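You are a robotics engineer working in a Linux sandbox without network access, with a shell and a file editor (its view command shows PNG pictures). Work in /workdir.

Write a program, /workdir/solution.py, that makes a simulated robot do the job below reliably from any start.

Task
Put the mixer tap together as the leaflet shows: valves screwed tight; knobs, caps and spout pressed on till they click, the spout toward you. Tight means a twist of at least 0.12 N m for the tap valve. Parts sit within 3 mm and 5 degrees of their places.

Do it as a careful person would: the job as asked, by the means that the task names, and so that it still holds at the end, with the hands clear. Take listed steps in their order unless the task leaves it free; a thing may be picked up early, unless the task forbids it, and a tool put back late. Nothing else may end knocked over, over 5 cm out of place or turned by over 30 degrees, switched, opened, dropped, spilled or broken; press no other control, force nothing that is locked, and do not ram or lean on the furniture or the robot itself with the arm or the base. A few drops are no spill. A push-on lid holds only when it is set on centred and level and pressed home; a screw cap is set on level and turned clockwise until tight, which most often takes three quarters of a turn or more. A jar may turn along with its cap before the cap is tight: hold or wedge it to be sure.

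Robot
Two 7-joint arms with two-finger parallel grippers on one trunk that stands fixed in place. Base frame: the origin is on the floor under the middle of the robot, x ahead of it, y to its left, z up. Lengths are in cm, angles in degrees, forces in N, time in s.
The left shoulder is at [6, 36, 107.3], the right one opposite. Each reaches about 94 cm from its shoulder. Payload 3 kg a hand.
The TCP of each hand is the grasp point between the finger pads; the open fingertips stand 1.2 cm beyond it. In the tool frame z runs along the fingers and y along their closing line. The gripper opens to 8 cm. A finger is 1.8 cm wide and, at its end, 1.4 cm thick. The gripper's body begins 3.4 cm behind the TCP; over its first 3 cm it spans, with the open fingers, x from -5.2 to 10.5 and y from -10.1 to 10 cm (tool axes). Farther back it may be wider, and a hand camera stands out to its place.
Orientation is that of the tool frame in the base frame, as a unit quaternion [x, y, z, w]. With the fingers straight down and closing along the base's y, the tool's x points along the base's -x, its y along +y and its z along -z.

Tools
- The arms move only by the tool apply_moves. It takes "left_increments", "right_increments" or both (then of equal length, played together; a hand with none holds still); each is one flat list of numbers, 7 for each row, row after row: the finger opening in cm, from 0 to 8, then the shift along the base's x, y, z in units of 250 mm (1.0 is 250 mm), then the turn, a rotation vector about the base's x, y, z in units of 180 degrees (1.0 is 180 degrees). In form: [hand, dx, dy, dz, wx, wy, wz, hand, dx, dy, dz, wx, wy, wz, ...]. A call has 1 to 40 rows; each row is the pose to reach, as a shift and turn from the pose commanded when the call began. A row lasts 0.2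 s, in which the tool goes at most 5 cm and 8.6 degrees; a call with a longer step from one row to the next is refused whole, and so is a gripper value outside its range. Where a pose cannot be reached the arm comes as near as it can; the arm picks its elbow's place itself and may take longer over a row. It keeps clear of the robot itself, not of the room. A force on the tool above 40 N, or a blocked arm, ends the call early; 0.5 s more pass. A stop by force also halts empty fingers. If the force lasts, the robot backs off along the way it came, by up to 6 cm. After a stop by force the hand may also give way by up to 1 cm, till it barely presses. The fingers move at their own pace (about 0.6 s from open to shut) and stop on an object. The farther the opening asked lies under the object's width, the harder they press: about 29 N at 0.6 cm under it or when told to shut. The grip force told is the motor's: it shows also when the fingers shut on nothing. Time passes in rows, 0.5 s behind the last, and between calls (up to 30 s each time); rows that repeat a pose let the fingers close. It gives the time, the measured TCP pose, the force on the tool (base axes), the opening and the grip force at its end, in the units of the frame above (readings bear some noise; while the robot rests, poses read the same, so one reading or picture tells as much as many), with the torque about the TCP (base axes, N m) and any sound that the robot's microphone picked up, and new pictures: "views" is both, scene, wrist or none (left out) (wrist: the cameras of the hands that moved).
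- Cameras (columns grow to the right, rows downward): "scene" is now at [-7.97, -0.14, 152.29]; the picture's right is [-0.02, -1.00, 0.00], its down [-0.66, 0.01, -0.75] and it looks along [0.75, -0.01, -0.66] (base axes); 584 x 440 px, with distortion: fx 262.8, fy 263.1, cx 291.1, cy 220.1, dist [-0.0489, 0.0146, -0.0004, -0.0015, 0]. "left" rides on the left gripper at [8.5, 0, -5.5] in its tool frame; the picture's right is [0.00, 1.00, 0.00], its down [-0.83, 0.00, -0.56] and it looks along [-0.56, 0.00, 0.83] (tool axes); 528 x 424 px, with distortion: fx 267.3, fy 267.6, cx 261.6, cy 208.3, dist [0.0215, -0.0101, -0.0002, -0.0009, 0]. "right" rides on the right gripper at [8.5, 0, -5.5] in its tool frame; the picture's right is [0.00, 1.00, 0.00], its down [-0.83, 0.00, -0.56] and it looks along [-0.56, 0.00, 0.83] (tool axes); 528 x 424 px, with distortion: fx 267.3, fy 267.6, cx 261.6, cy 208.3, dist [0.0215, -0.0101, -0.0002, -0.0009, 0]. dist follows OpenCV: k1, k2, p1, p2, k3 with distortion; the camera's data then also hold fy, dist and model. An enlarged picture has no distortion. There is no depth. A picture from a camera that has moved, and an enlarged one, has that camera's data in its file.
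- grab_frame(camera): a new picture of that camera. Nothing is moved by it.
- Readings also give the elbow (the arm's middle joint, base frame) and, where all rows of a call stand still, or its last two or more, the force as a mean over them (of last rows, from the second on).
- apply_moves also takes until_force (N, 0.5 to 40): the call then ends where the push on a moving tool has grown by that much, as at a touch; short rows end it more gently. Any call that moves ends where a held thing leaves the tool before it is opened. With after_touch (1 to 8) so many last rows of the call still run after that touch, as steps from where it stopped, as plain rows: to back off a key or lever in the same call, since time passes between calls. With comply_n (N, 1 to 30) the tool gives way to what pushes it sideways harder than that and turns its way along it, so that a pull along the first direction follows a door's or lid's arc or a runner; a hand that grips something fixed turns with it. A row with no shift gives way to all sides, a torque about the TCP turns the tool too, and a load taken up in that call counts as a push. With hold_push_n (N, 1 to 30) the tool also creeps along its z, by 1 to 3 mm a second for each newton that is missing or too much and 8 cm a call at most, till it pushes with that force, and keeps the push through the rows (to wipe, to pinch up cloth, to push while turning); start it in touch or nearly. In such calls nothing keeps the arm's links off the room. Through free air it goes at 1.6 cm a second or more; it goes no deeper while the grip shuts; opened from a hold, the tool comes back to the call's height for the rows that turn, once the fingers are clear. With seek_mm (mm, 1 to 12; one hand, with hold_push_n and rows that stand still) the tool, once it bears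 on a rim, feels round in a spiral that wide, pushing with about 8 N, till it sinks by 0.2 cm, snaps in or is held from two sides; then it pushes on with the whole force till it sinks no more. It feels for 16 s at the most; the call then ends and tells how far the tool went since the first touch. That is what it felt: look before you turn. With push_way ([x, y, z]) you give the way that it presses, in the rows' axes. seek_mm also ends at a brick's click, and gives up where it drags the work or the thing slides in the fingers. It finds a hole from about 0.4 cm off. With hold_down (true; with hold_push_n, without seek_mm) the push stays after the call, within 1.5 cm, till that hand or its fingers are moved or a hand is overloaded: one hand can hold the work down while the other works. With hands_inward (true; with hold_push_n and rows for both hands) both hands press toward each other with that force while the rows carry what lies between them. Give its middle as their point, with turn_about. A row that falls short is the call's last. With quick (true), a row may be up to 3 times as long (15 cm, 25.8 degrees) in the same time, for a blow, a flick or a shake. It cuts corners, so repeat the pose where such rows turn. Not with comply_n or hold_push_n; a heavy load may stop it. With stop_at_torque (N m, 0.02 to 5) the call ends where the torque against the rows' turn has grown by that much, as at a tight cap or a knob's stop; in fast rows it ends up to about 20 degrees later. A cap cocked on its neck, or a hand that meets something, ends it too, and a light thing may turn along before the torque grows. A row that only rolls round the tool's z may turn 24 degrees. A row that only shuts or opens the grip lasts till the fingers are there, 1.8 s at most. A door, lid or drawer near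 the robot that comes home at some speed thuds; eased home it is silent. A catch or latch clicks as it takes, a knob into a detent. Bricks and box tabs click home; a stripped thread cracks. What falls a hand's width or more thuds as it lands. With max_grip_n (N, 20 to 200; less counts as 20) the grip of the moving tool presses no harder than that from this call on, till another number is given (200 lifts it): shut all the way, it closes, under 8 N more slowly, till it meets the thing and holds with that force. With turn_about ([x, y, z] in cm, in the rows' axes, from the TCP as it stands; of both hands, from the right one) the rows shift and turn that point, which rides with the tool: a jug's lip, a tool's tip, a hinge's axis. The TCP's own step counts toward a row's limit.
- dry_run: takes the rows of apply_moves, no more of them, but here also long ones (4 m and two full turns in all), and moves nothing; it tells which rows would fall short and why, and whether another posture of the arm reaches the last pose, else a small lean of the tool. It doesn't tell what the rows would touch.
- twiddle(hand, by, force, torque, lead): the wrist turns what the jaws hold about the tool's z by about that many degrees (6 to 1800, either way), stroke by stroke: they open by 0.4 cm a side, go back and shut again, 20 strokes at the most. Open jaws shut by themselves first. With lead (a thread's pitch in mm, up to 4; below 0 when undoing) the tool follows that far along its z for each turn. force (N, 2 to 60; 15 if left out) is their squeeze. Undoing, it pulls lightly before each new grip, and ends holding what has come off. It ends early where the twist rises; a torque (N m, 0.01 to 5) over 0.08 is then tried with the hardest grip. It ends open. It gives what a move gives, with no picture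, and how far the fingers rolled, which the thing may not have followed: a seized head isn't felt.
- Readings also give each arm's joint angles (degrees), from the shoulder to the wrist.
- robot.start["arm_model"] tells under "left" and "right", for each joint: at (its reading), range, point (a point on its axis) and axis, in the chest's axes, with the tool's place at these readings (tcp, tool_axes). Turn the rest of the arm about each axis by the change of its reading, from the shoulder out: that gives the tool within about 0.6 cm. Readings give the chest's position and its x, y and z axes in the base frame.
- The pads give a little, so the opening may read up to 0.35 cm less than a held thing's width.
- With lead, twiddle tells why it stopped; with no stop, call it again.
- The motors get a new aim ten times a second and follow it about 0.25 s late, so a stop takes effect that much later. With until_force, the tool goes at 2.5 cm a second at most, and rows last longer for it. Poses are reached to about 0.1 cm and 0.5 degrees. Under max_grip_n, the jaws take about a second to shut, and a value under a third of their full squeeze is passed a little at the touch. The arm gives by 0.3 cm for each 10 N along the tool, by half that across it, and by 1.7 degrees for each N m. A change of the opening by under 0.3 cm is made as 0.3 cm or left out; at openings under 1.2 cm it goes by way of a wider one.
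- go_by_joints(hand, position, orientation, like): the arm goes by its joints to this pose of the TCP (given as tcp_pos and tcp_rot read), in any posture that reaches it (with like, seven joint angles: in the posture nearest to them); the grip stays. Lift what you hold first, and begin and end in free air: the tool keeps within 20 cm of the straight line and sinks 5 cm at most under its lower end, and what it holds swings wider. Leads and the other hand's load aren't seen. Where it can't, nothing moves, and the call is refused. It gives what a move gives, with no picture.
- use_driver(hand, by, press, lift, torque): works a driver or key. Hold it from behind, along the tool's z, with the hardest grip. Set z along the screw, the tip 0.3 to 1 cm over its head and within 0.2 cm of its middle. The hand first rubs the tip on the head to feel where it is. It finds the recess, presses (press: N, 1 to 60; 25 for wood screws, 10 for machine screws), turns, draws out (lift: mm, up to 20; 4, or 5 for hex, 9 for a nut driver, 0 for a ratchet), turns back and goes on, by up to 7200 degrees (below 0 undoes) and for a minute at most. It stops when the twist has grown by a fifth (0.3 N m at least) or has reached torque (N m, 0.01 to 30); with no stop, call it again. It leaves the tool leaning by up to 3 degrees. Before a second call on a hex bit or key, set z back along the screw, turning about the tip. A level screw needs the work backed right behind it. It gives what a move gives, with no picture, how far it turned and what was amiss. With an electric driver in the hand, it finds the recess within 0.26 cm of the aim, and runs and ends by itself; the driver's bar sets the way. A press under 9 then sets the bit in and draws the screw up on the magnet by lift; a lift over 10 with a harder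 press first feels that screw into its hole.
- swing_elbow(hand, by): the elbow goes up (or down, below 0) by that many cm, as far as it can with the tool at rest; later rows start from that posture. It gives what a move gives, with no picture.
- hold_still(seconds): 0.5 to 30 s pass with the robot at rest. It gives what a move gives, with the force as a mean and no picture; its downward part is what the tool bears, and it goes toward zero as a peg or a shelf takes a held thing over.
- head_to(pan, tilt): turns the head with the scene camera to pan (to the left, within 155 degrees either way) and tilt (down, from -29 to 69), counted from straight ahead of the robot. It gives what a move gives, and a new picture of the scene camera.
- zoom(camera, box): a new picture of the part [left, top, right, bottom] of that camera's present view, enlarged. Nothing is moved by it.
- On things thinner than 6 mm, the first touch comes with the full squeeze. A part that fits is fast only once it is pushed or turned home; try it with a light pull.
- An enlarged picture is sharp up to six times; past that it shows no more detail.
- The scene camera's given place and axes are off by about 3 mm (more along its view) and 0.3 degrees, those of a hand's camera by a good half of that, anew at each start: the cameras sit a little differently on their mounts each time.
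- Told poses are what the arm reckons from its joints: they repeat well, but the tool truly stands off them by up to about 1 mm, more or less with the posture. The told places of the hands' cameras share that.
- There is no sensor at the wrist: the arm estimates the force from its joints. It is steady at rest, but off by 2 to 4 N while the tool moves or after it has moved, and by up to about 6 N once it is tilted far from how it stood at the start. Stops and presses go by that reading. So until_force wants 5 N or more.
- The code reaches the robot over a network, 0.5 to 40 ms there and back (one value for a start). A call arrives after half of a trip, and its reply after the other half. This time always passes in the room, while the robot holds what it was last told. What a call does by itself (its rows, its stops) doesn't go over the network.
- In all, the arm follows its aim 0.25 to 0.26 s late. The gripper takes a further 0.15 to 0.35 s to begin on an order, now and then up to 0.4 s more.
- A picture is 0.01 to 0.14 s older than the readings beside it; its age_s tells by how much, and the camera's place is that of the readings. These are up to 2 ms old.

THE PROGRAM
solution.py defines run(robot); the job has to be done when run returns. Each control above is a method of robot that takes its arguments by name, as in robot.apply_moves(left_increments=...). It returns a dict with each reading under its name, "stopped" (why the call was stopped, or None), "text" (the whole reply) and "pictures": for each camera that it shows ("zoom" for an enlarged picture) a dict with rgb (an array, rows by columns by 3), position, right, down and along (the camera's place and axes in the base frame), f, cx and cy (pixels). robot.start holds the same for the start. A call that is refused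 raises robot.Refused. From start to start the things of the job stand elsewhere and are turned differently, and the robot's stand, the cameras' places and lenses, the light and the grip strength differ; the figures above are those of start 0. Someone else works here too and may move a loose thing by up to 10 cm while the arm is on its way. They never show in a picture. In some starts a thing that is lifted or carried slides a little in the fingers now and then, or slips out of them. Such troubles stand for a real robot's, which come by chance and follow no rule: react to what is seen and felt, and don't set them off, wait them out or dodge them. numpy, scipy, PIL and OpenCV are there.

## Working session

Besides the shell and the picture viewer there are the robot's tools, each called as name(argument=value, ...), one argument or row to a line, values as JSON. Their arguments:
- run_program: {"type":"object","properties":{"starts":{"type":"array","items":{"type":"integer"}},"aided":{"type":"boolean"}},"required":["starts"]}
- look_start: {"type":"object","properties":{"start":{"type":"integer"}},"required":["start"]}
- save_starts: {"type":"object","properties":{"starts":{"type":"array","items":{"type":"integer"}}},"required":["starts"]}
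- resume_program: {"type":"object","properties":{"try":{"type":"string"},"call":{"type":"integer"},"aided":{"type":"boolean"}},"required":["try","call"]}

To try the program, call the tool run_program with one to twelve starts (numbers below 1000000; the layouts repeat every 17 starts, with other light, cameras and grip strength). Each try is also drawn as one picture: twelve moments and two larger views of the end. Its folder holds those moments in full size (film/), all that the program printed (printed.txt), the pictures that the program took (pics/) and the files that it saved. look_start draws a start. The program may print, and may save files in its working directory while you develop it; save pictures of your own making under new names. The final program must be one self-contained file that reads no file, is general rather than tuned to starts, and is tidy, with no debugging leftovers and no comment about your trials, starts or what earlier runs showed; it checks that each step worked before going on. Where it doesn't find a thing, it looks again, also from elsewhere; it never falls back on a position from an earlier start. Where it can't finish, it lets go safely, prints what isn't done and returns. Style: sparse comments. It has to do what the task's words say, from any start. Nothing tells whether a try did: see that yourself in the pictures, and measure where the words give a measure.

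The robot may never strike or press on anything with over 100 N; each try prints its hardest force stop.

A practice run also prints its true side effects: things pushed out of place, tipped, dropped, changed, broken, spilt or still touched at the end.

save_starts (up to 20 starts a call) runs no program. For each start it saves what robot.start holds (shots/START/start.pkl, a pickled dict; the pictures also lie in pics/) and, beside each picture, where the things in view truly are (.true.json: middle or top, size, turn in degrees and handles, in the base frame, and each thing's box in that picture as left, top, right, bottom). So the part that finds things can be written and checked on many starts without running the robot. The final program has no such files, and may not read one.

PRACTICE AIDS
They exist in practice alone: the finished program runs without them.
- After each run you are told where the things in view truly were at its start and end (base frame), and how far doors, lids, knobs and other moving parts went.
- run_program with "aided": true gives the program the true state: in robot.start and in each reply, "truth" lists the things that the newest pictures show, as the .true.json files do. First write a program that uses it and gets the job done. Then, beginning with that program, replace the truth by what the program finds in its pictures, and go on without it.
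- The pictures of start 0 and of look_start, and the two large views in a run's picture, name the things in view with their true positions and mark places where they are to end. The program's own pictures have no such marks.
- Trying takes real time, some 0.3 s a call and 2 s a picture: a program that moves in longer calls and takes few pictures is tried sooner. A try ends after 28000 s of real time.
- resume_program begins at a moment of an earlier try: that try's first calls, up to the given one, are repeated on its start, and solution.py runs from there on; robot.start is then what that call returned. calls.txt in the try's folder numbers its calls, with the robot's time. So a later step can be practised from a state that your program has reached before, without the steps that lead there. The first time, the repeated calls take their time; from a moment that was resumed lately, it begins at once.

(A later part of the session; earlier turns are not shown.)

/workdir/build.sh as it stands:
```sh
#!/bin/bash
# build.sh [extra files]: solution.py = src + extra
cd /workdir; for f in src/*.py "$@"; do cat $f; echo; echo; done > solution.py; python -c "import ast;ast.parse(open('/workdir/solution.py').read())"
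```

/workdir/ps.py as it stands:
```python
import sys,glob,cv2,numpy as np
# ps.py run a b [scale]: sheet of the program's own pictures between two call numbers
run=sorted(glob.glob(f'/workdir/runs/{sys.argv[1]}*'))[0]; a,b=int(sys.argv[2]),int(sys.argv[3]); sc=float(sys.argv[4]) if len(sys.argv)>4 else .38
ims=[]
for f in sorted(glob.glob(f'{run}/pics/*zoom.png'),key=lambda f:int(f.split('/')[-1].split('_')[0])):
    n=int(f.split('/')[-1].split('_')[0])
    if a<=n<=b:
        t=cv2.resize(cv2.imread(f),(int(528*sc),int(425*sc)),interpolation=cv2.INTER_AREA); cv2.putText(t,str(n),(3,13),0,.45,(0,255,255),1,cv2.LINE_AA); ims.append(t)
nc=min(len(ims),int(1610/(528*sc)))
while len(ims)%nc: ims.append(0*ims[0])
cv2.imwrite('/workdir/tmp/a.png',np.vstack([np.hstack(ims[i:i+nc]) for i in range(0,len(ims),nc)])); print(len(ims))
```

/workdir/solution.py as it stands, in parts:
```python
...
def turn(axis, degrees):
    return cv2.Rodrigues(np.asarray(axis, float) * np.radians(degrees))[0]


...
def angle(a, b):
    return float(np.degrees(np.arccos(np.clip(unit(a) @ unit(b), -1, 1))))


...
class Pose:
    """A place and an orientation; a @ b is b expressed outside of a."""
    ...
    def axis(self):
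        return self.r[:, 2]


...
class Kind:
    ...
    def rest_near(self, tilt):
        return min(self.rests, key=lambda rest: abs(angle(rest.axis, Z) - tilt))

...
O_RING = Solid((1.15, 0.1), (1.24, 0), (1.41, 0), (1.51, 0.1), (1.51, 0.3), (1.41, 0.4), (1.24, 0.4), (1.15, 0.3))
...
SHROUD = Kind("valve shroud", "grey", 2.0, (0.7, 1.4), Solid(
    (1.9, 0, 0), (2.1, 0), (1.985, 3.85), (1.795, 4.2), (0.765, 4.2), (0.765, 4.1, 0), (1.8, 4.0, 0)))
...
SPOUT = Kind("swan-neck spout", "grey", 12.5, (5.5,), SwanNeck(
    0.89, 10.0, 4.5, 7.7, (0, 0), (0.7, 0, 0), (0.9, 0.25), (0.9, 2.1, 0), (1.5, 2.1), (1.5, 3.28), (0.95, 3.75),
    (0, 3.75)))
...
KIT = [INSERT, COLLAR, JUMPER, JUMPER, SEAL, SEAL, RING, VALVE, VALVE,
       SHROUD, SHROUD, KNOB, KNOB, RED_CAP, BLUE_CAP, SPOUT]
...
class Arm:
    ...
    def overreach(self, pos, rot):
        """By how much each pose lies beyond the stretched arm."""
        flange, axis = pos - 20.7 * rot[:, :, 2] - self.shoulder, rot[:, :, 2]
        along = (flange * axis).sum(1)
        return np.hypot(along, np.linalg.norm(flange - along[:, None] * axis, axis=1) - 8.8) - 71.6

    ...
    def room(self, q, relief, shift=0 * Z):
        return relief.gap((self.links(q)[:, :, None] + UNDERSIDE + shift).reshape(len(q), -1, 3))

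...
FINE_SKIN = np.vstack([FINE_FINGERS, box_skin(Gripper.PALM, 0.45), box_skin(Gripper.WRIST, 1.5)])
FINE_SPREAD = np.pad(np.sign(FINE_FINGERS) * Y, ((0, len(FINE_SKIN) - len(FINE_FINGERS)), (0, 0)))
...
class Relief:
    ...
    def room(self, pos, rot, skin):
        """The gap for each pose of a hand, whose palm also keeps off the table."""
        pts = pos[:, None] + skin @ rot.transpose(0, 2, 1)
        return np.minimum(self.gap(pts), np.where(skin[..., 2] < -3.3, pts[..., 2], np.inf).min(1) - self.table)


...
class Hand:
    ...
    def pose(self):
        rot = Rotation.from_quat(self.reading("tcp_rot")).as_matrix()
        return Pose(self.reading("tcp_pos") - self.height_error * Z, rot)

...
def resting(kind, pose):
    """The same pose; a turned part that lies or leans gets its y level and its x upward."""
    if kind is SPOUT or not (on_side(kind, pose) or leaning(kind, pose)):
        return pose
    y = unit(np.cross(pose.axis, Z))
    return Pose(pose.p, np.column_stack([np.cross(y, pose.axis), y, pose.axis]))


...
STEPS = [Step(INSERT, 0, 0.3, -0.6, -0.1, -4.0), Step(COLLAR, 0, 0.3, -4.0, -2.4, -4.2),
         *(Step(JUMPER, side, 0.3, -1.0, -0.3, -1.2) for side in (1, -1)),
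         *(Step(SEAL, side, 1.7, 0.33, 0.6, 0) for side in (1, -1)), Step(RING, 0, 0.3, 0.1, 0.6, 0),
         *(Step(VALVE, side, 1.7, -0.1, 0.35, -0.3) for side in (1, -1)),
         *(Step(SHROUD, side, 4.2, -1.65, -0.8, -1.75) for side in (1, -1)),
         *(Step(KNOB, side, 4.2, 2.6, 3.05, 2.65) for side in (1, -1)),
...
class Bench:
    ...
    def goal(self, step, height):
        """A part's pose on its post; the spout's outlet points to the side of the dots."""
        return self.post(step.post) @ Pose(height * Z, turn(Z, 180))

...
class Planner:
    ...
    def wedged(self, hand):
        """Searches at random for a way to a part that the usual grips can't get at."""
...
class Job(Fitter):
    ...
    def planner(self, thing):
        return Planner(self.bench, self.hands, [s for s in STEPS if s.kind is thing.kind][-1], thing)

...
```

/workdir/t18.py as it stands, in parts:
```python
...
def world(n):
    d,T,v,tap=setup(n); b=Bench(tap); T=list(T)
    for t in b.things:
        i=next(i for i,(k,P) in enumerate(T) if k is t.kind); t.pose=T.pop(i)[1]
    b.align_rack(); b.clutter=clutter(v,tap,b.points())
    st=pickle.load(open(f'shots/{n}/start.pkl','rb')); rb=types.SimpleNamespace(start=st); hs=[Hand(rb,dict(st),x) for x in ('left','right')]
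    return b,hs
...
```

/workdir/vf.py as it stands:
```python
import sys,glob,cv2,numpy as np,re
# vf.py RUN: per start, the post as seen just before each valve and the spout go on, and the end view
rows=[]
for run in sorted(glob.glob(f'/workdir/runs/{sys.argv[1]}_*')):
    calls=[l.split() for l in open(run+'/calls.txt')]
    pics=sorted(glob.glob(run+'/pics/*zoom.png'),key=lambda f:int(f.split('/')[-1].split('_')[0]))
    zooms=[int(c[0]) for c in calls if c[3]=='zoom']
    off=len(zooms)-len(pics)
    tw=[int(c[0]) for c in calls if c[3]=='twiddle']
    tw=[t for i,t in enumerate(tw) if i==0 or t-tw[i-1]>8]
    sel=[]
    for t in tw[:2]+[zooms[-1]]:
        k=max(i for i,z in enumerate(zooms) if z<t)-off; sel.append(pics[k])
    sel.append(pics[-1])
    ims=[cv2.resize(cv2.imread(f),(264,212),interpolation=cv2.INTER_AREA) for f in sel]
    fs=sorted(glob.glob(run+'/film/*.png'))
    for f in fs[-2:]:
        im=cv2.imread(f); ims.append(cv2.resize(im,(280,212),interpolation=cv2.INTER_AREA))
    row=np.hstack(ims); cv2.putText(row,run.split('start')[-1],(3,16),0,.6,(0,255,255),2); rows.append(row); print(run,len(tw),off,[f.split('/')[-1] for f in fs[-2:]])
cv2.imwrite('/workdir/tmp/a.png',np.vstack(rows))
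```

View /workdir/tmp/a.png

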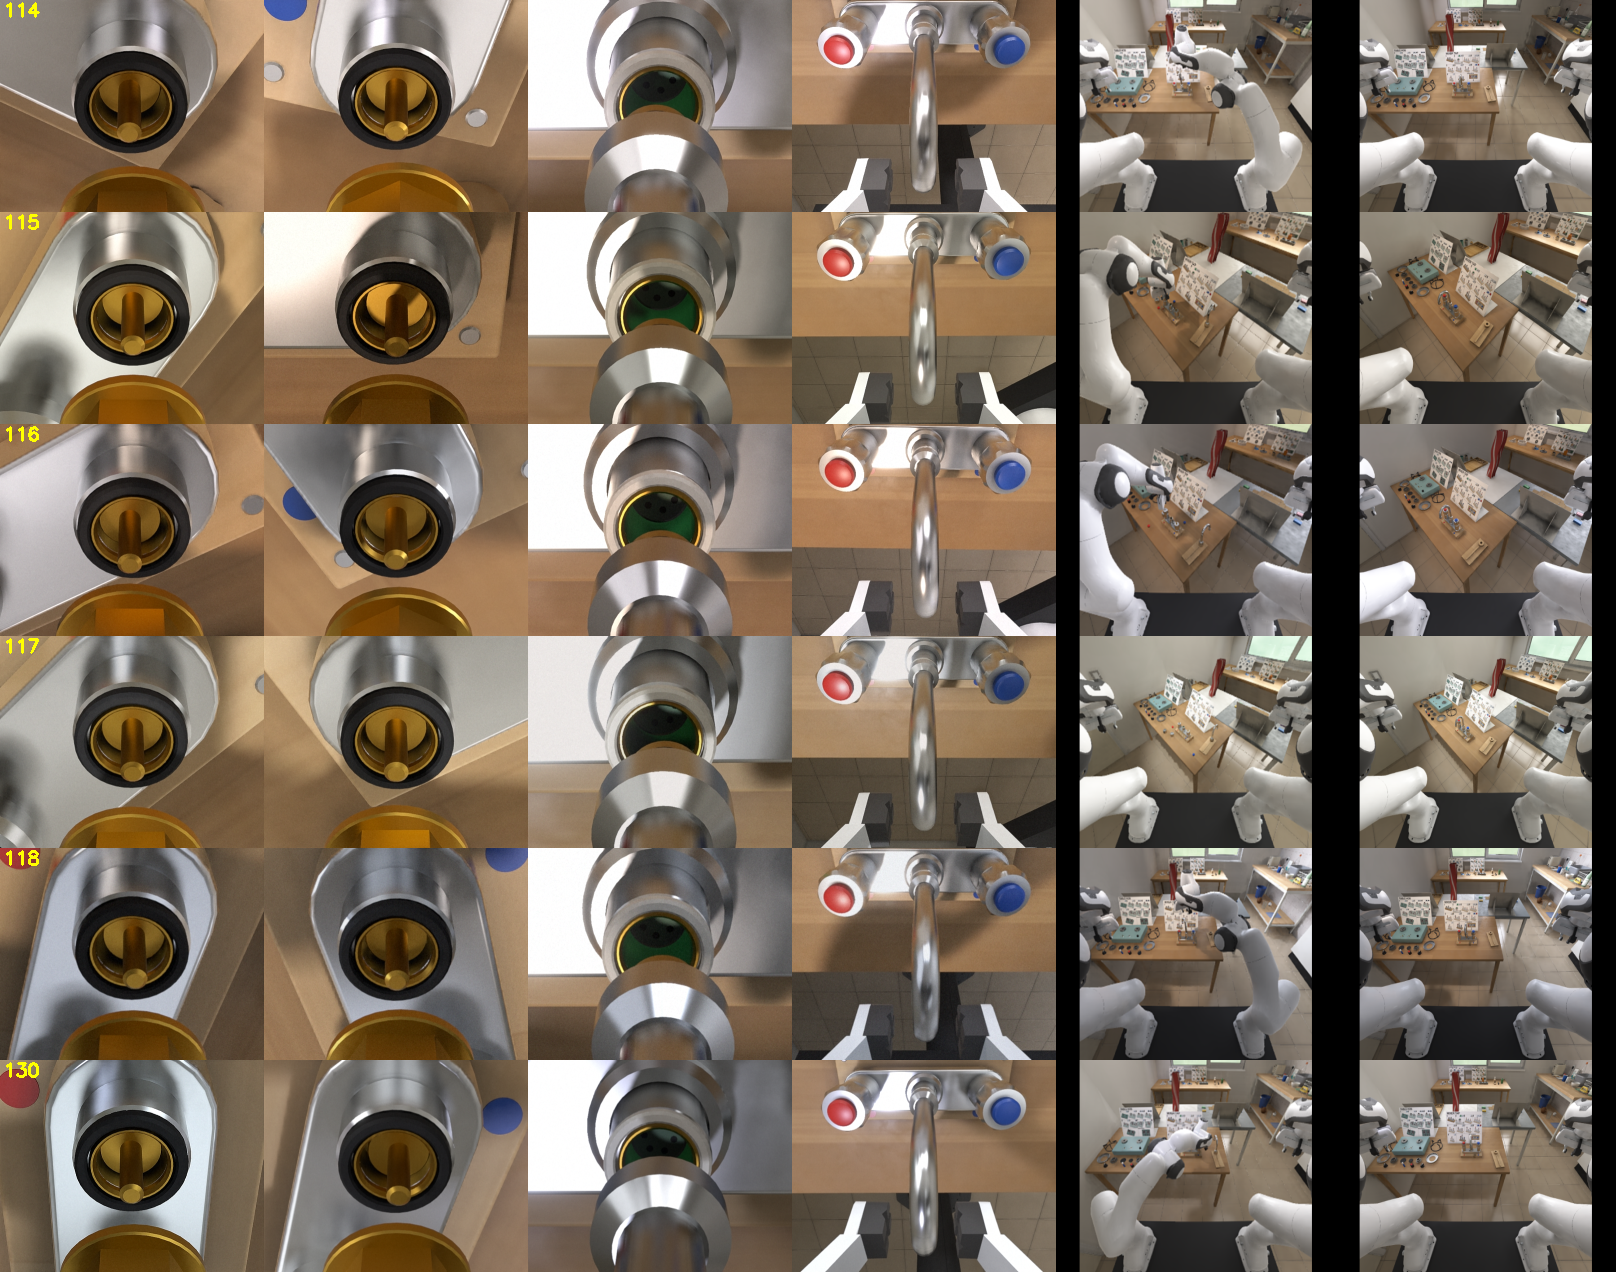

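run_program(
  starts=[119,120,121,122,123,125],
)

```text
start 119: the program ran to its end; ended at 1529 s after 438 calls; force stops 0; side effects: none; picture: runs/058_start119/film.png
truly, at the start (base frame, cm): valve seal middle [70.4, -23.0, 76.4], turned 173.0 degrees; valve seal middle [75.4, -23.6, 76.4], turned 173.0 degrees; spout ring middle [80.4, -24.3, 76.4], turned 173.0 degrees; spout collar middle [64.7, 3.6, 74.6], turned 126.0 degrees; flow insert middle [58.4, -8.1, 74.8], turned 17.0 degrees; washer jumper middle [63.8, 12.3, 75.4], turned 37.0 degrees; valve shroud middle [85.7, 23.3, 76.1], turned 55.0 degrees; washer jumper middle [81.6, -10.1, 75.4], turned 25.0 degrees; valve shroud middle [86.2, 4.7, 76.1], turned 147.0 degrees; tap valve middle [64.1, -5.1, 75.1], turned 39.0 degrees; tap knob middle [72.8, 27.4, 75.5], turned 81.0 degrees; red index cap middle [90.0, 29.8, 74.8], turned 1.0 degrees; tap valve middle [69.9, -4.2, 75.1], turned -83.0 degrees; tap knob middle [64.4, 23.3, 75.5], turned -144.0 degrees; blue index cap middle [69.7, -11.2, 74.8], turned -70.0 degrees; swan-neck spout middle [89.6, -25.5, 83.1], turned 83.0 degrees
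truly, at the end (base frame, cm): valve seal middle [76.0, 12.6, 81.6], turned -168.0 degrees; valve seal middle [76.0, -2.6, 81.6], turned 13.0 degrees; spout ring middle [76.0, 5.0, 84.0], turned -148.0 degrees; spout collar middle [76.0, 5.0, 80.2], turned 107.0 degrees; flow insert middle [76.0, 5.0, 80.6], turned 32.0 degrees; washer jumper middle [76.0, 12.6, 81.6], turned 22.0 degrees; valve shroud middle [76.1, 12.6, 81.7], turned 85.0 degrees; washer jumper middle [76.0, -2.5, 81.6], turned 26.0 degrees; valve shroud middle [83.7, 0.9, 76.1], turned 171.0 degrees; tap valve middle [76.0, 12.6, 83.3], turned -138.0 degrees; tap knob middle [72.8, 27.4, 75.5], turned 81.0 degrees; red index cap middle [90.0, 29.8, 74.8], turned 1.0 degrees; tap valve middle [76.0, -2.6, 83.3], turned 107.0 degrees; tap knob middle [64.4, 23.3, 75.5], turned -144.0 degrees; blue index cap middle [69.3, -11.4, 74.8], turned -70.0 degrees; swan-neck spout middle [89.6, -25.5, 83.1], turned 83.0 degrees
Trying again: the spout collar slipped out of the hand.
Trying again: the valve seal slipped out of the hand.
Trying again: the valve shroud slipped out of the hand.
Trying again: the valve shroud can't be got at.
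Trying again: the valve shroud can't be got at.
Trying again: the valve shroud can't be got at.
Trying again: the valve shroud can't be got at.
Trying again: the valve shroud can't be got at.
Trying again: the valve shroud can't be got at.
Stopped: the valve shroud can't be got at.
Not fitted: valve shroud, tap knob, tap knob, red index cap, blue index cap, swan-neck spout.

start 120: the program ran to its end; ended at 1094 s after 449 calls; force stops 0; side effects: none; picture: runs/058_start120/film.png
truly, at the start (base frame, cm): valve seal middle [42.0, 0.1, 76.4], turned 130.0 degrees; valve seal middle [45.2, -3.8, 76.4], turned 130.0 degrees; spout ring middle [48.4, -7.6, 76.4], turned 130.0 degrees; spout collar middle [75.6, 37.1, 74.6], turned 81.0 degrees; flow insert middle [59.5, 28.4, 74.8], turned -46.0 degrees; washer jumper middle [48.4, 20.5, 75.4], turned 71.0 degrees; valve shroud middle [81.1, 21.7, 76.1], turned 27.0 degrees; washer jumper middle [45.9, 13.3, 75.4], turned 34.0 degrees; valve shroud middle [62.9, 4.8, 76.1], turned -102.0 degrees; tap valve middle [72.3, 13.2, 75.1], turned 175.0 degrees; tap knob middle [84.4, 30.6, 75.5], turned -158.0 degrees; red index cap middle [81.2, 43.6, 74.8], turned 61.0 degrees; tap valve middle [57.8, 34.7, 75.1], turned 139.0 degrees; tap knob middle [76.2, 51.5, 75.5], turned -109.0 degrees; blue index cap middle [36.2, 7.2, 74.8], turned 101.0 degrees; swan-neck spout middle [54.4, -14.7, 83.1], turned 40.0 degrees
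truly, at the end (base frame, cm): valve seal middle [59.0, 15.1, 81.6], turned 180.0 degrees; spout ring middle [64.4, 20.5, 84.0], turned 179.0 degrees; spout collar middle [64.3, 20.4, 80.2], turned 66.0 degrees; flow insert middle [64.4, 20.5, 80.6], turned -47.0 degrees; washer jumper middle [69.7, 25.9, 81.6], turned 86.0 degrees; valve shroud middle [69.7, 25.9, 81.7], turned -4.0 degrees; washer jumper middle [59.0, 15.1, 81.6], turned 19.0 degrees; valve shroud middle [59.0, 15.1, 81.7], turned -73.0 degrees; tap valve middle [59.0, 15.1, 83.3], turned -165.0 degrees; tap knob middle [69.7, 25.9, 85.5], turned -128.0 degrees; red index cap middle [69.7, 25.9, 87.3], turned 47.0 degrees; tap valve middle [69.7, 25.9, 83.3], turned -91.0 degrees; tap knob middle [59.0, 15.1, 85.5], turned -94.0 degrees; blue index cap middle [59.0, 15.1, 87.3], turned 131.0 degrees; swan-neck spout middle [61.3, 23.5, 90.0], turned -134.0 degrees; leaflet middle [70.8, -58.1, 87.3], turned 45.0 degrees
The tap is assembled.

start 121: the program ran to its end; ended at 1156 s after 472 calls; force stops 0; side effects: none; picture: runs/058_start121/film.png
truly, at the start (base frame, cm): valve seal middle [64.2, -21.8, 76.4], turned -173.0 degrees; valve seal middle [69.1, -21.2, 76.4], turned -173.0 degrees; spout ring middle [74.1, -20.6, 76.4], turned -173.0 degrees; spout collar middle [62.9, 4.1, 74.6], turned 173.0 degrees; flow insert middle [57.4, 9.1, 74.8], turned -22.0 degrees; washer jumper middle [63.1, 20.1, 75.4], turned -178.0 degrees; valve shroud middle [85.4, 24.2, 76.1], turned 155.0 degrees; washer jumper middle [61.4, -9.8, 75.4], turned 179.0 degrees; valve shroud middle [64.7, -4.1, 76.1], turned -80.0 degrees; tap valve middle [66.2, 13.4,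 75.1], turned -180.0 degrees; tap knob middle [84.2, 39.4, 75.5], turned 173.0 degrees; red index cap middle [74.1, 29.4, 74.8], turned 27.0 degrees; tap valve middle [73.0, -8.0, 75.1], turned -13.0 degrees; tap knob middle [67.0, 35.4, 75.5], turned -85.0 degrees; blue index cap middle [87.7, -5.4, 74.8], turned -157.0 degrees; swan-neck spout middle [83.3, -19.6, 83.1], turned 97.0 degrees
truly, at the end (base frame, cm): valve seal middle [76.0, 17.6, 81.6], turned -136.0 degrees; valve seal middle [76.0, 2.4, 81.6], turned -134.0 degrees; spout ring middle [76.0, 10.0, 84.0], turned 178.0 degrees; spout collar middle [76.1, 10.0, 80.2], turned -172.0 degrees; flow insert middle [76.0, 10.0, 80.6], turned -7.0 degrees; washer jumper middle [76.0, 17.5, 81.6], turned -179.0 degrees; valve shroud middle [76.1, 2.4, 81.7], turned 110.0 degrees; washer jumper middle [75.9, 2.5, 81.6], turned -152.0 degrees; valve shroud middle [76.0, 17.6, 81.7], turned -21.0 degrees; tap valve middle [76.0, 17.6, 83.3], turned -60.0 degrees; tap knob middle [76.0, 2.4, 85.5], turned -171.0 degrees; red index cap middle [76.0, 17.6, 87.3], turned 11.0 degrees; tap valve middle [76.0, 2.4, 83.3], turned 60.0 degrees; tap knob middle [76.0, 17.6, 85.5], turned -100.0 degrees; blue index cap middle [76.0, 2.4, 87.3], turned -157.0 degrees; swan-neck spout middle [71.7, 9.9, 90.0], turned -89.0 degrees
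The tap is assembled.

start 122: the program ran to its end; ended at 1136 s after 449 calls; force stops 0; side effects: none; picture: runs/058_start122/film.png
truly, at the start (base frame, cm): valve seal middle [34.4, -7.0, 76.4], turned 98.0 degrees; valve seal middle [35.1, -11.9, 76.4], turned 98.0 degrees; spout ring middle [35.9, -16.9, 76.4], turned 98.0 degrees; spout collar middle [54.4, 4.4, 74.6], turned -101.0 degrees; flow insert middle [44.0, -3.6, 74.8], turned -95.0 degrees; washer jumper middle [46.7, 9.0, 75.4], turned -101.0 degrees; valve shroud middle [70.6, -17.7, 76.1], turned 30.0 degrees; washer jumper middle [55.0, -14.8, 75.4], turned -48.0 degrees; valve shroud middle [55.9, -21.7, 76.1], turned -100.0 degrees; tap valve middle [63.5, -20.3, 75.1], turned -103.0 degrees; tap knob middle [90.7, -16.9, 75.5], turned -125.0 degrees; red index cap middle [84.1, -1.3, 74.8], turned -137.0 degrees; tap valve middle [46.3, -19.0, 75.1], turned -23.0 degrees; tap knob middle [80.5, 9.9, 75.5], turned 57.0 degrees; blue index cap middle [48.1, -12.9, 74.8], turned -59.0 degrees; swan-neck spout middle [37.2, -26.1, 83.1], turned 8.0 degrees
truly, at the end (base frame, cm): spout ring middle [65.0, -6.0, 84.0], turned 135.0 degrees; spout collar middle [65.0, -6.0, 80.2], turned -101.0 degrees; flow insert middle [65.0, -6.0, 80.6], turned -80.0 degrees; washer jumper middle [72.6, -6.0, 81.6], turned -101.0 degrees; valve shroud middle [72.6, -5.9, 81.7], turned 45.0 degrees; washer jumper middle [57.4, -6.0, 81.6], turned -33.0 degrees; valve shroud middle [57.4, -5.9, 81.7], turned -85.0 degrees; tap valve middle [57.4, -6.0, 83.3], turned -135.0 degrees; tap knob middle [57.4, -6.0, 85.5], turned 139.0 degrees; red index cap middle [72.6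, -6.0, 87.3], turned -92.0 degrees; tap valve middle [72.6, -6.0, 83.3], turned -90.0 degrees; tap knob middle [72.6, -6.0, 85.5], turned 72.0 degrees; blue index cap middle [57.4, -6.0, 87.3], turned -74.0 degrees; swan-neck spout middle [65.0, -1.7, 90.0], turned -179.0 degrees; leaflet middle [14.0, -66.1, 87.3], turned 0.0 degrees; leaflet middle [64.4, -37.0, 87.3], turned -178.0 degrees
The tap is assembled.

start 123: the program ran to its end; ended at 1212 s after 475 calls; force stops 0; side effects: none; picture: runs/058_start123/film.png
truly, at the start (base frame, cm): valve seal middle [75.8, -24.3, 76.4], turned 171.0 degrees; valve seal middle [80.7, -25.1, 76.4], turned 171.0 degrees; spout ring middle [85.7, -25.9, 76.4], turned 171.0 degrees; spout collar middle [73.5, 21.7, 74.6], turned -116.0 degrees; flow insert middle [79.8, 24.4, 74.8], turned -170.0 degrees; washer jumper middle [84.6, -8.0, 75.4], turned -14.0 degrees; valve shroud middle [80.5, 18.6, 76.1], turned -92.0 degrees; washer jumper middle [72.8, -14.3, 75.4], turned 174.0 degrees; valve shroud middle [88.5, 10.2, 76.1], turned -9.0 degrees; tap valve middle [84.5, 30.5, 75.1], turned -117.0 degrees; tap knob middle [62.8, 13.4, 75.5], turned 17.0 degrees; red index cap middle [65.2, 24.0, 74.8], turned -82.0 degrees; tap valve middle [67.7, 2.6, 75.1], turned 134.0 degrees; tap knob middle [69.8, 30.6, 75.5], turned 42.0 degrees; blue index cap middle [78.3, -11.2, 74.8], turned -15.0 degrees; swan-neck spout middle [94.8, -27.4, 83.1], turned 81.0 degrees
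truly, at the end (base frame, cm): valve seal middle [76.0, -2.6, 81.6], turned -134.0 degrees; spout ring middle [76.0, 5.0, 84.0], turned -146.0 degrees; spout collar middle [76.1, 4.9, 80.2], turned -116.0 degrees; flow insert middle [76.0, 4.9, 80.6], turned -173.0 degrees; washer jumper middle [76.1, -2.7, 81.6], turned -14.0 degrees; valve shroud middle [75.9, 12.6, 81.7], turned -92.0 degrees; washer jumper middle [76.0, 12.6, 81.6], turned -171.0 degrees; valve shroud middle [76.0, -2.6, 81.7], turned 36.0 degrees; tap valve middle [76.0, -2.6, 83.3], turned 63.0 degrees; tap knob middle [76.0, -2.6, 85.6], turned -58.0 degrees; red index cap middle [76.0, 12.6, 87.3], turned -82.0 degrees; tap valve middle [76.0, 12.6, 83.3], turned -90.0 degrees; tap knob middle [76.0, 12.6, 85.5], turned 57.0 degrees; blue index cap middle [76.0, -2.6, 87.3], turned -15.0 degrees; swan-neck spout middle [71.7, 5.0, 90.0], turned -90.0 degrees; igniter button cap middle [61.0, 65.6, 75.6], turned 180.0 degrees
The tap is assembled.

start 125: the program ran to its end; ended at 1247 s after 487 calls; force stops 0; side effects: none; picture: runs/058_start125/film.png
truly, at the start (base frame, cm): valve seal middle [70.6, -24.0, 76.4], turned 171.0 degrees; valve seal middle [75.5, -24.8, 76.4], turned 171.0 degrees; spout ring middle [80.5, -25.5, 76.4], turned 171.0 degrees; spout collar middle [83.1, -14.2, 74.6], turned 142.0 degrees; flow insert middle [58.9, 46.6, 74.8], turned -135.0 degrees; washer jumper middle [66.7, 15.4, 75.4], turned -30.0 degrees; valve shroud middle [67.0, 25.6, 76.1], turned -11.0 degrees; washer jumper middle [62.5, -4.7, 75.4], turned 142.0 degrees; valve shroud middle [87.6, -5.1, 76.1], turned 109.0 degrees; tap valve middle [83.7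, 35.3, 75.1], turned 43.0 degrees; tap knob middle [73.0, 32.6, 75.5], turned 157.0 degrees; red index cap middle [86.6, 22.4, 74.8], turned 174.0 degrees; tap valve middle [62.3, 7.7, 75.1], turned -136.0 degrees; tap knob middle [79.9, 24.2, 75.5], turned 142.0 degrees; blue index cap middle [55.3, -4.6, 74.7], turned -144.0 degrees; swan-neck spout middle [89.6, -27.0, 83.1], turned 81.0 degrees
truly, at the end (base frame, cm): spout ring middle [76.0, 5.0, 84.0], turned -150.0 degrees; spout collar middle [75.9, 5.0, 80.2], turned 127.0 degrees; flow insert middle [76.0, 5.0, 80.6], turned 180.0 degrees; washer jumper middle [76.0, -2.6, 81.6], turned -45.0 degrees; valve shroud middle [76.0, 12.6, 81.7], turned 19.0 degrees; washer jumper middle [76.0, 12.6, 81.6], turned 156.0 degrees; valve shroud middle [76.0, -2.7, 81.7], turned 139.0 degrees; tap valve middle [76.0, -2.6, 83.3], turned 106.0 degrees; tap knob middle [76.0, 12.6, 85.5], turned 142.0 degrees; red index cap middle [76.0, 12.6, 87.4], turned 174.0 degrees; tap valve middle [76.0, 12.6, 83.3], turned -60.0 degrees; tap knob middle [76.0, -2.6, 85.5], turned 173.0 degrees; blue index cap middle [76.0, -2.6, 87.3], turned -157.0 degrees; swan-neck spout middle [71.7, 5.0, 90.0], turned -90.0 degrees; igniter button cap middle [61.0, 65.6, 75.6], turned 180.0 degrees; hob knob middle [61.2, 55.2, 75.2], turned -110.0 degrees
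Trying again: the spout ring slipped out of the hand.
The tap is assembled.
```

```bash
cd /workdir && cp final.py tmp/final_057.py && python vf.py 058 && cp tmp/a.png tmp/b.png && ls runs/058_start119/pics | sort -n | tail -150 | grep zoom.png | tr '\n' ' ' && python ps.py 058_start119 425 520 0.45
```

```text
/workdir/runs/058_start119 2 0 ['10_1330s.png', '11_1529s.png']
/workdir/runs/058_start120 2 0 ['10_894s.png', '11_1094s.png']
/workdir/runs/058_start121 2 0 ['10_1047s.png', '11_1156s.png']
/workdir/runs/058_start122 2 0 ['10_950s.png', '11_1136s.png']
/workdir/runs/058_start123 2 0 ['10_1016s.png', '11_1212s.png']
/workdir/runs/058_start125 2 0 ['10_1132s.png', '11_1247s.png']
126_zoom.png 129_zoom.png 136_zoom.png 137_zoom.png 144_zoom.png 146_zoom.png 154_zoom.png 155_zoom.png 161_zoom.png 169_zoom.png 177_zoom.png 178_zoom.png 184_zoom.png 187_zoom.png 198_zoom.png 200_zoom.png 204_zoom.png 207_zoom.png 212_zoom.png 232_zoom.png 239_zoom.png 247_zoom.png 249_zoom.png 256_zoom.png 264_zoom.png 275_zoom.png 278_zoom.png 285_zoom.png 286_zoom.png 292_zoom.png 294_zoom.png 302_zoom.png 307_zoom.png 319_zoom.png 320_zoom.png 332_zoom.png 336_zoom.png 343_zoom.png 346_zoom.png 358_zoom.png 359_zoom.png 376_zoom.png 384_zoom.png 391_zoom.png 392_zoom.png 398_zoom.png 401_zoom.png 414_zoom.png 416_zoom.png 419_zoom.png 421_zoom.png 424_zoom.png 426_zoom.png 429_zoom.png 431_zoom.png 434_zoom.png 436_zoom.png 439_zoom.png 443_zoom.png 446_zoom.png 448_zoom.png 451_zoom.png 453_zoom.png 456_zoom.png 458_zoom.png 461_zoom.png 463_zoom.png 465_zoom.png 468_zoom.png 471_zoom.png 473_zoom.png 475_zoom.png 477_zoom.png 480_zoom.png 485_zoom.png 24
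```

View /workdir/tmp/b.png

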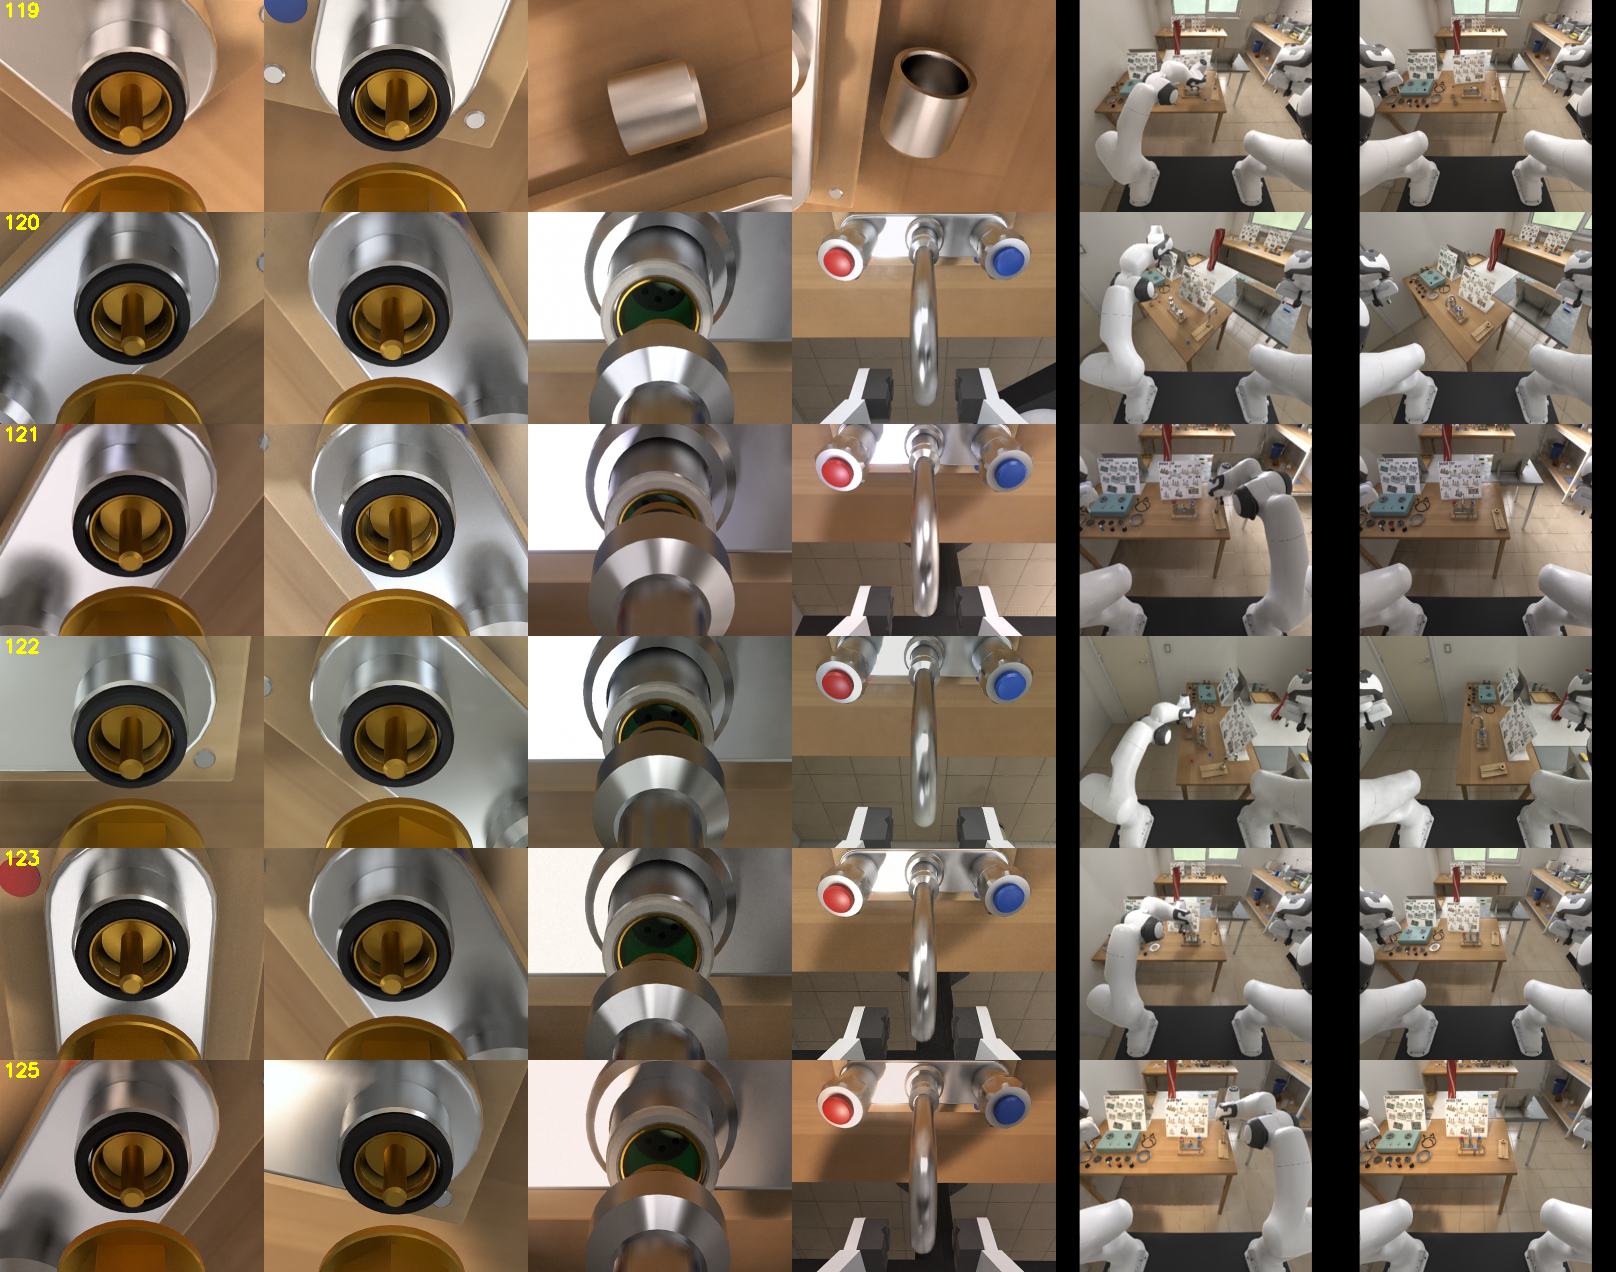

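View /workdir/tmp/a.png

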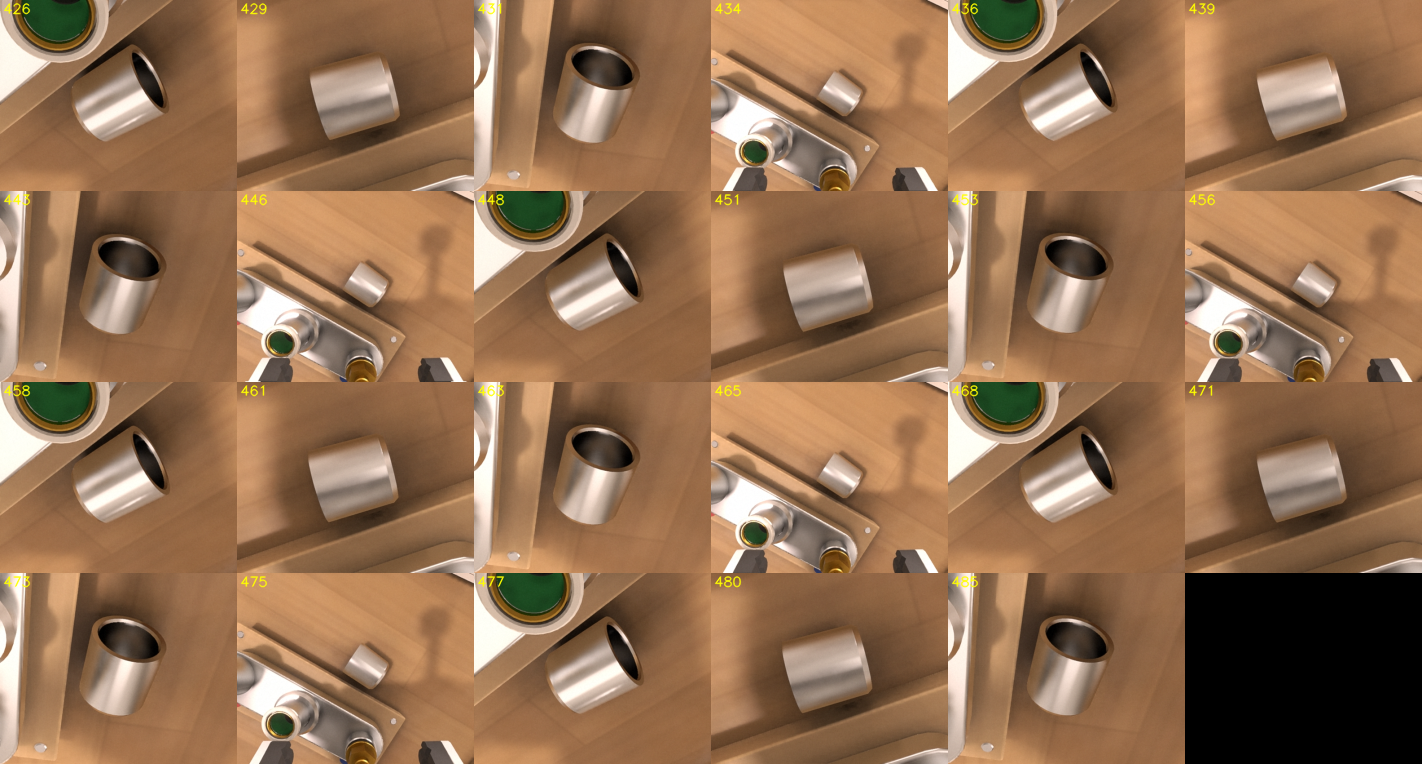

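```bash
cd /workdir && ./build.sh && cat > t35.py <<'E'
from t18 import *
import solution
solution.note=lambda *a,**k:None
def state(n,kind,upto):
    b,hs=world(n); j=Job.__new__(Job); j.bench=b; j.hands=hs
    for s in STEPS[:upto]:
        t=next(t for t in b.things if t.kind is s.kind and t.loose); t.step=s; t.pose=b.goal(s,s.home)
    t=next(t for t in b.things if t.kind is kind and t.loose)
    for o in b.things:
        if o.loose and o is not t and o.kind is not SPOUT and o.kind.shape is not O_RING and o.pose.p[0]>78: o.pose=Pose([55,20,74])
    return b,hs,j,t
def place(t,xy,rest,yaw): t.pose=resting(t.kind,Pose([*xy,74],turn(Z,yaw))@rest)
if __name__=='__main__':
    b,hs,j,t=state(0,SHROUD,10)
    print([round(angle(r.axis,Z)) for r in SHROUD.rests])
    for rest,yaw in ((SHROUD.rest_near(90),82),(SHROUD.rest_near(90),262),(SHROUD.rest_near(0),0)):
        place(t,(83.7,.9),rest,yaw); pl=j.planner(t); out=[]
        for h in hs:
            w=pl.wedged(h); T=w.tool
            out.append(f'{w.cost:.0f} room {pl.here.room(T.p[None],T.r[None],FINE_SKIN+w.grip.wide/2*FINE_SPREAD)[0]:.2f} over {h.arm.overreach(T.p[None],T.r[None])[0]:.2f} ax {T.axis.round(2)} y {T.r[:,1].round(2)} d {(T.p-t.middle).round(1)} w {w.grip.wide:.1f}')
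        print(t.pose.axis.round(2),' | '.join(out),flush=True)
E
timeout 500 python t35.py; python - <<'E'
from solution import *
for k in dict.fromkeys(KIT): print(k.name,[round(angle(r.axis,Z)) for r in k.rests], k.shape.radius, k.shape.top, k.middle)
E
```

```text
[0, 92, 180]
[ 0.14  0.99 -0.03] 159 room -0.44 over 0.01 ax [ 0.35 -0.14 -0.93] y [ 0.02 -0.99  0.16] d [ 0.6  0.  -0.4] w 5.8 | 182 room -0.55 over 0.00 ax [ 0.4   0.14 -0.91] y [-0.13 -0.97 -0.21] d [ 0.3 -0.  -0.3] w 5.9
[-0.14 -0.99 -0.03] 159 room -0.44 over 0.01 ax [ 0.35 -0.14 -0.93] y [ 0.02 -0.99  0.16] d [ 0.6  0.  -0.4] w 5.8 | 181 room -0.56 over -0.01 ax [ 0.37  0.15 -0.92] y [-0.12 -0.97 -0.21] d [ 0.1 -0.  -0.4] w 5.8
[0. 0. 1.] 12 room 0.75 over -0.32 ax [ 0.35 -0.02 -0.94] y [ 0.01 -1.    0.02] d [0.1 0.  2.9] w 4.8 | 15 room 0.50 over -0.38 ax [ 0.42  0.01 -0.91] y [-0.   -1.   -0.01] d [ 0.1 -0.   2.8] w 4.9
flow insert [0, 90] 0.88 1.6 [0.  0.  0.8]
spout collar [0, 90, 180] 2.3 1.3 [0.   0.   0.65]
washer jumper [0, 104] 0.855 2.9 [0.   0.   1.45]
valve seal [0] 1.51 0.4 [0.  0.  0.2]
spout ring [0] 1.51 0.4 [0.  0.  0.2]
tap valve [0, 51, 108, 180] 1.5 4.5 [0.   0.   2.25]
valve shroud [0, 92, 180] 2.1 4.2 [0.  0.  2.1]
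tap knob [0, 90, 180] 2.22 3.1 [0.   0.   1.55]
red index cap [0, 59, 90, 180] 1.3 1.5 [0.   0.   0.75]
blue index cap [0, 59, 90, 180] 1.3 1.5 [0.   0.   0.75]
swan-neck spout [93, 93] 1.5 3.75 [4.5   0.    7.695]
```

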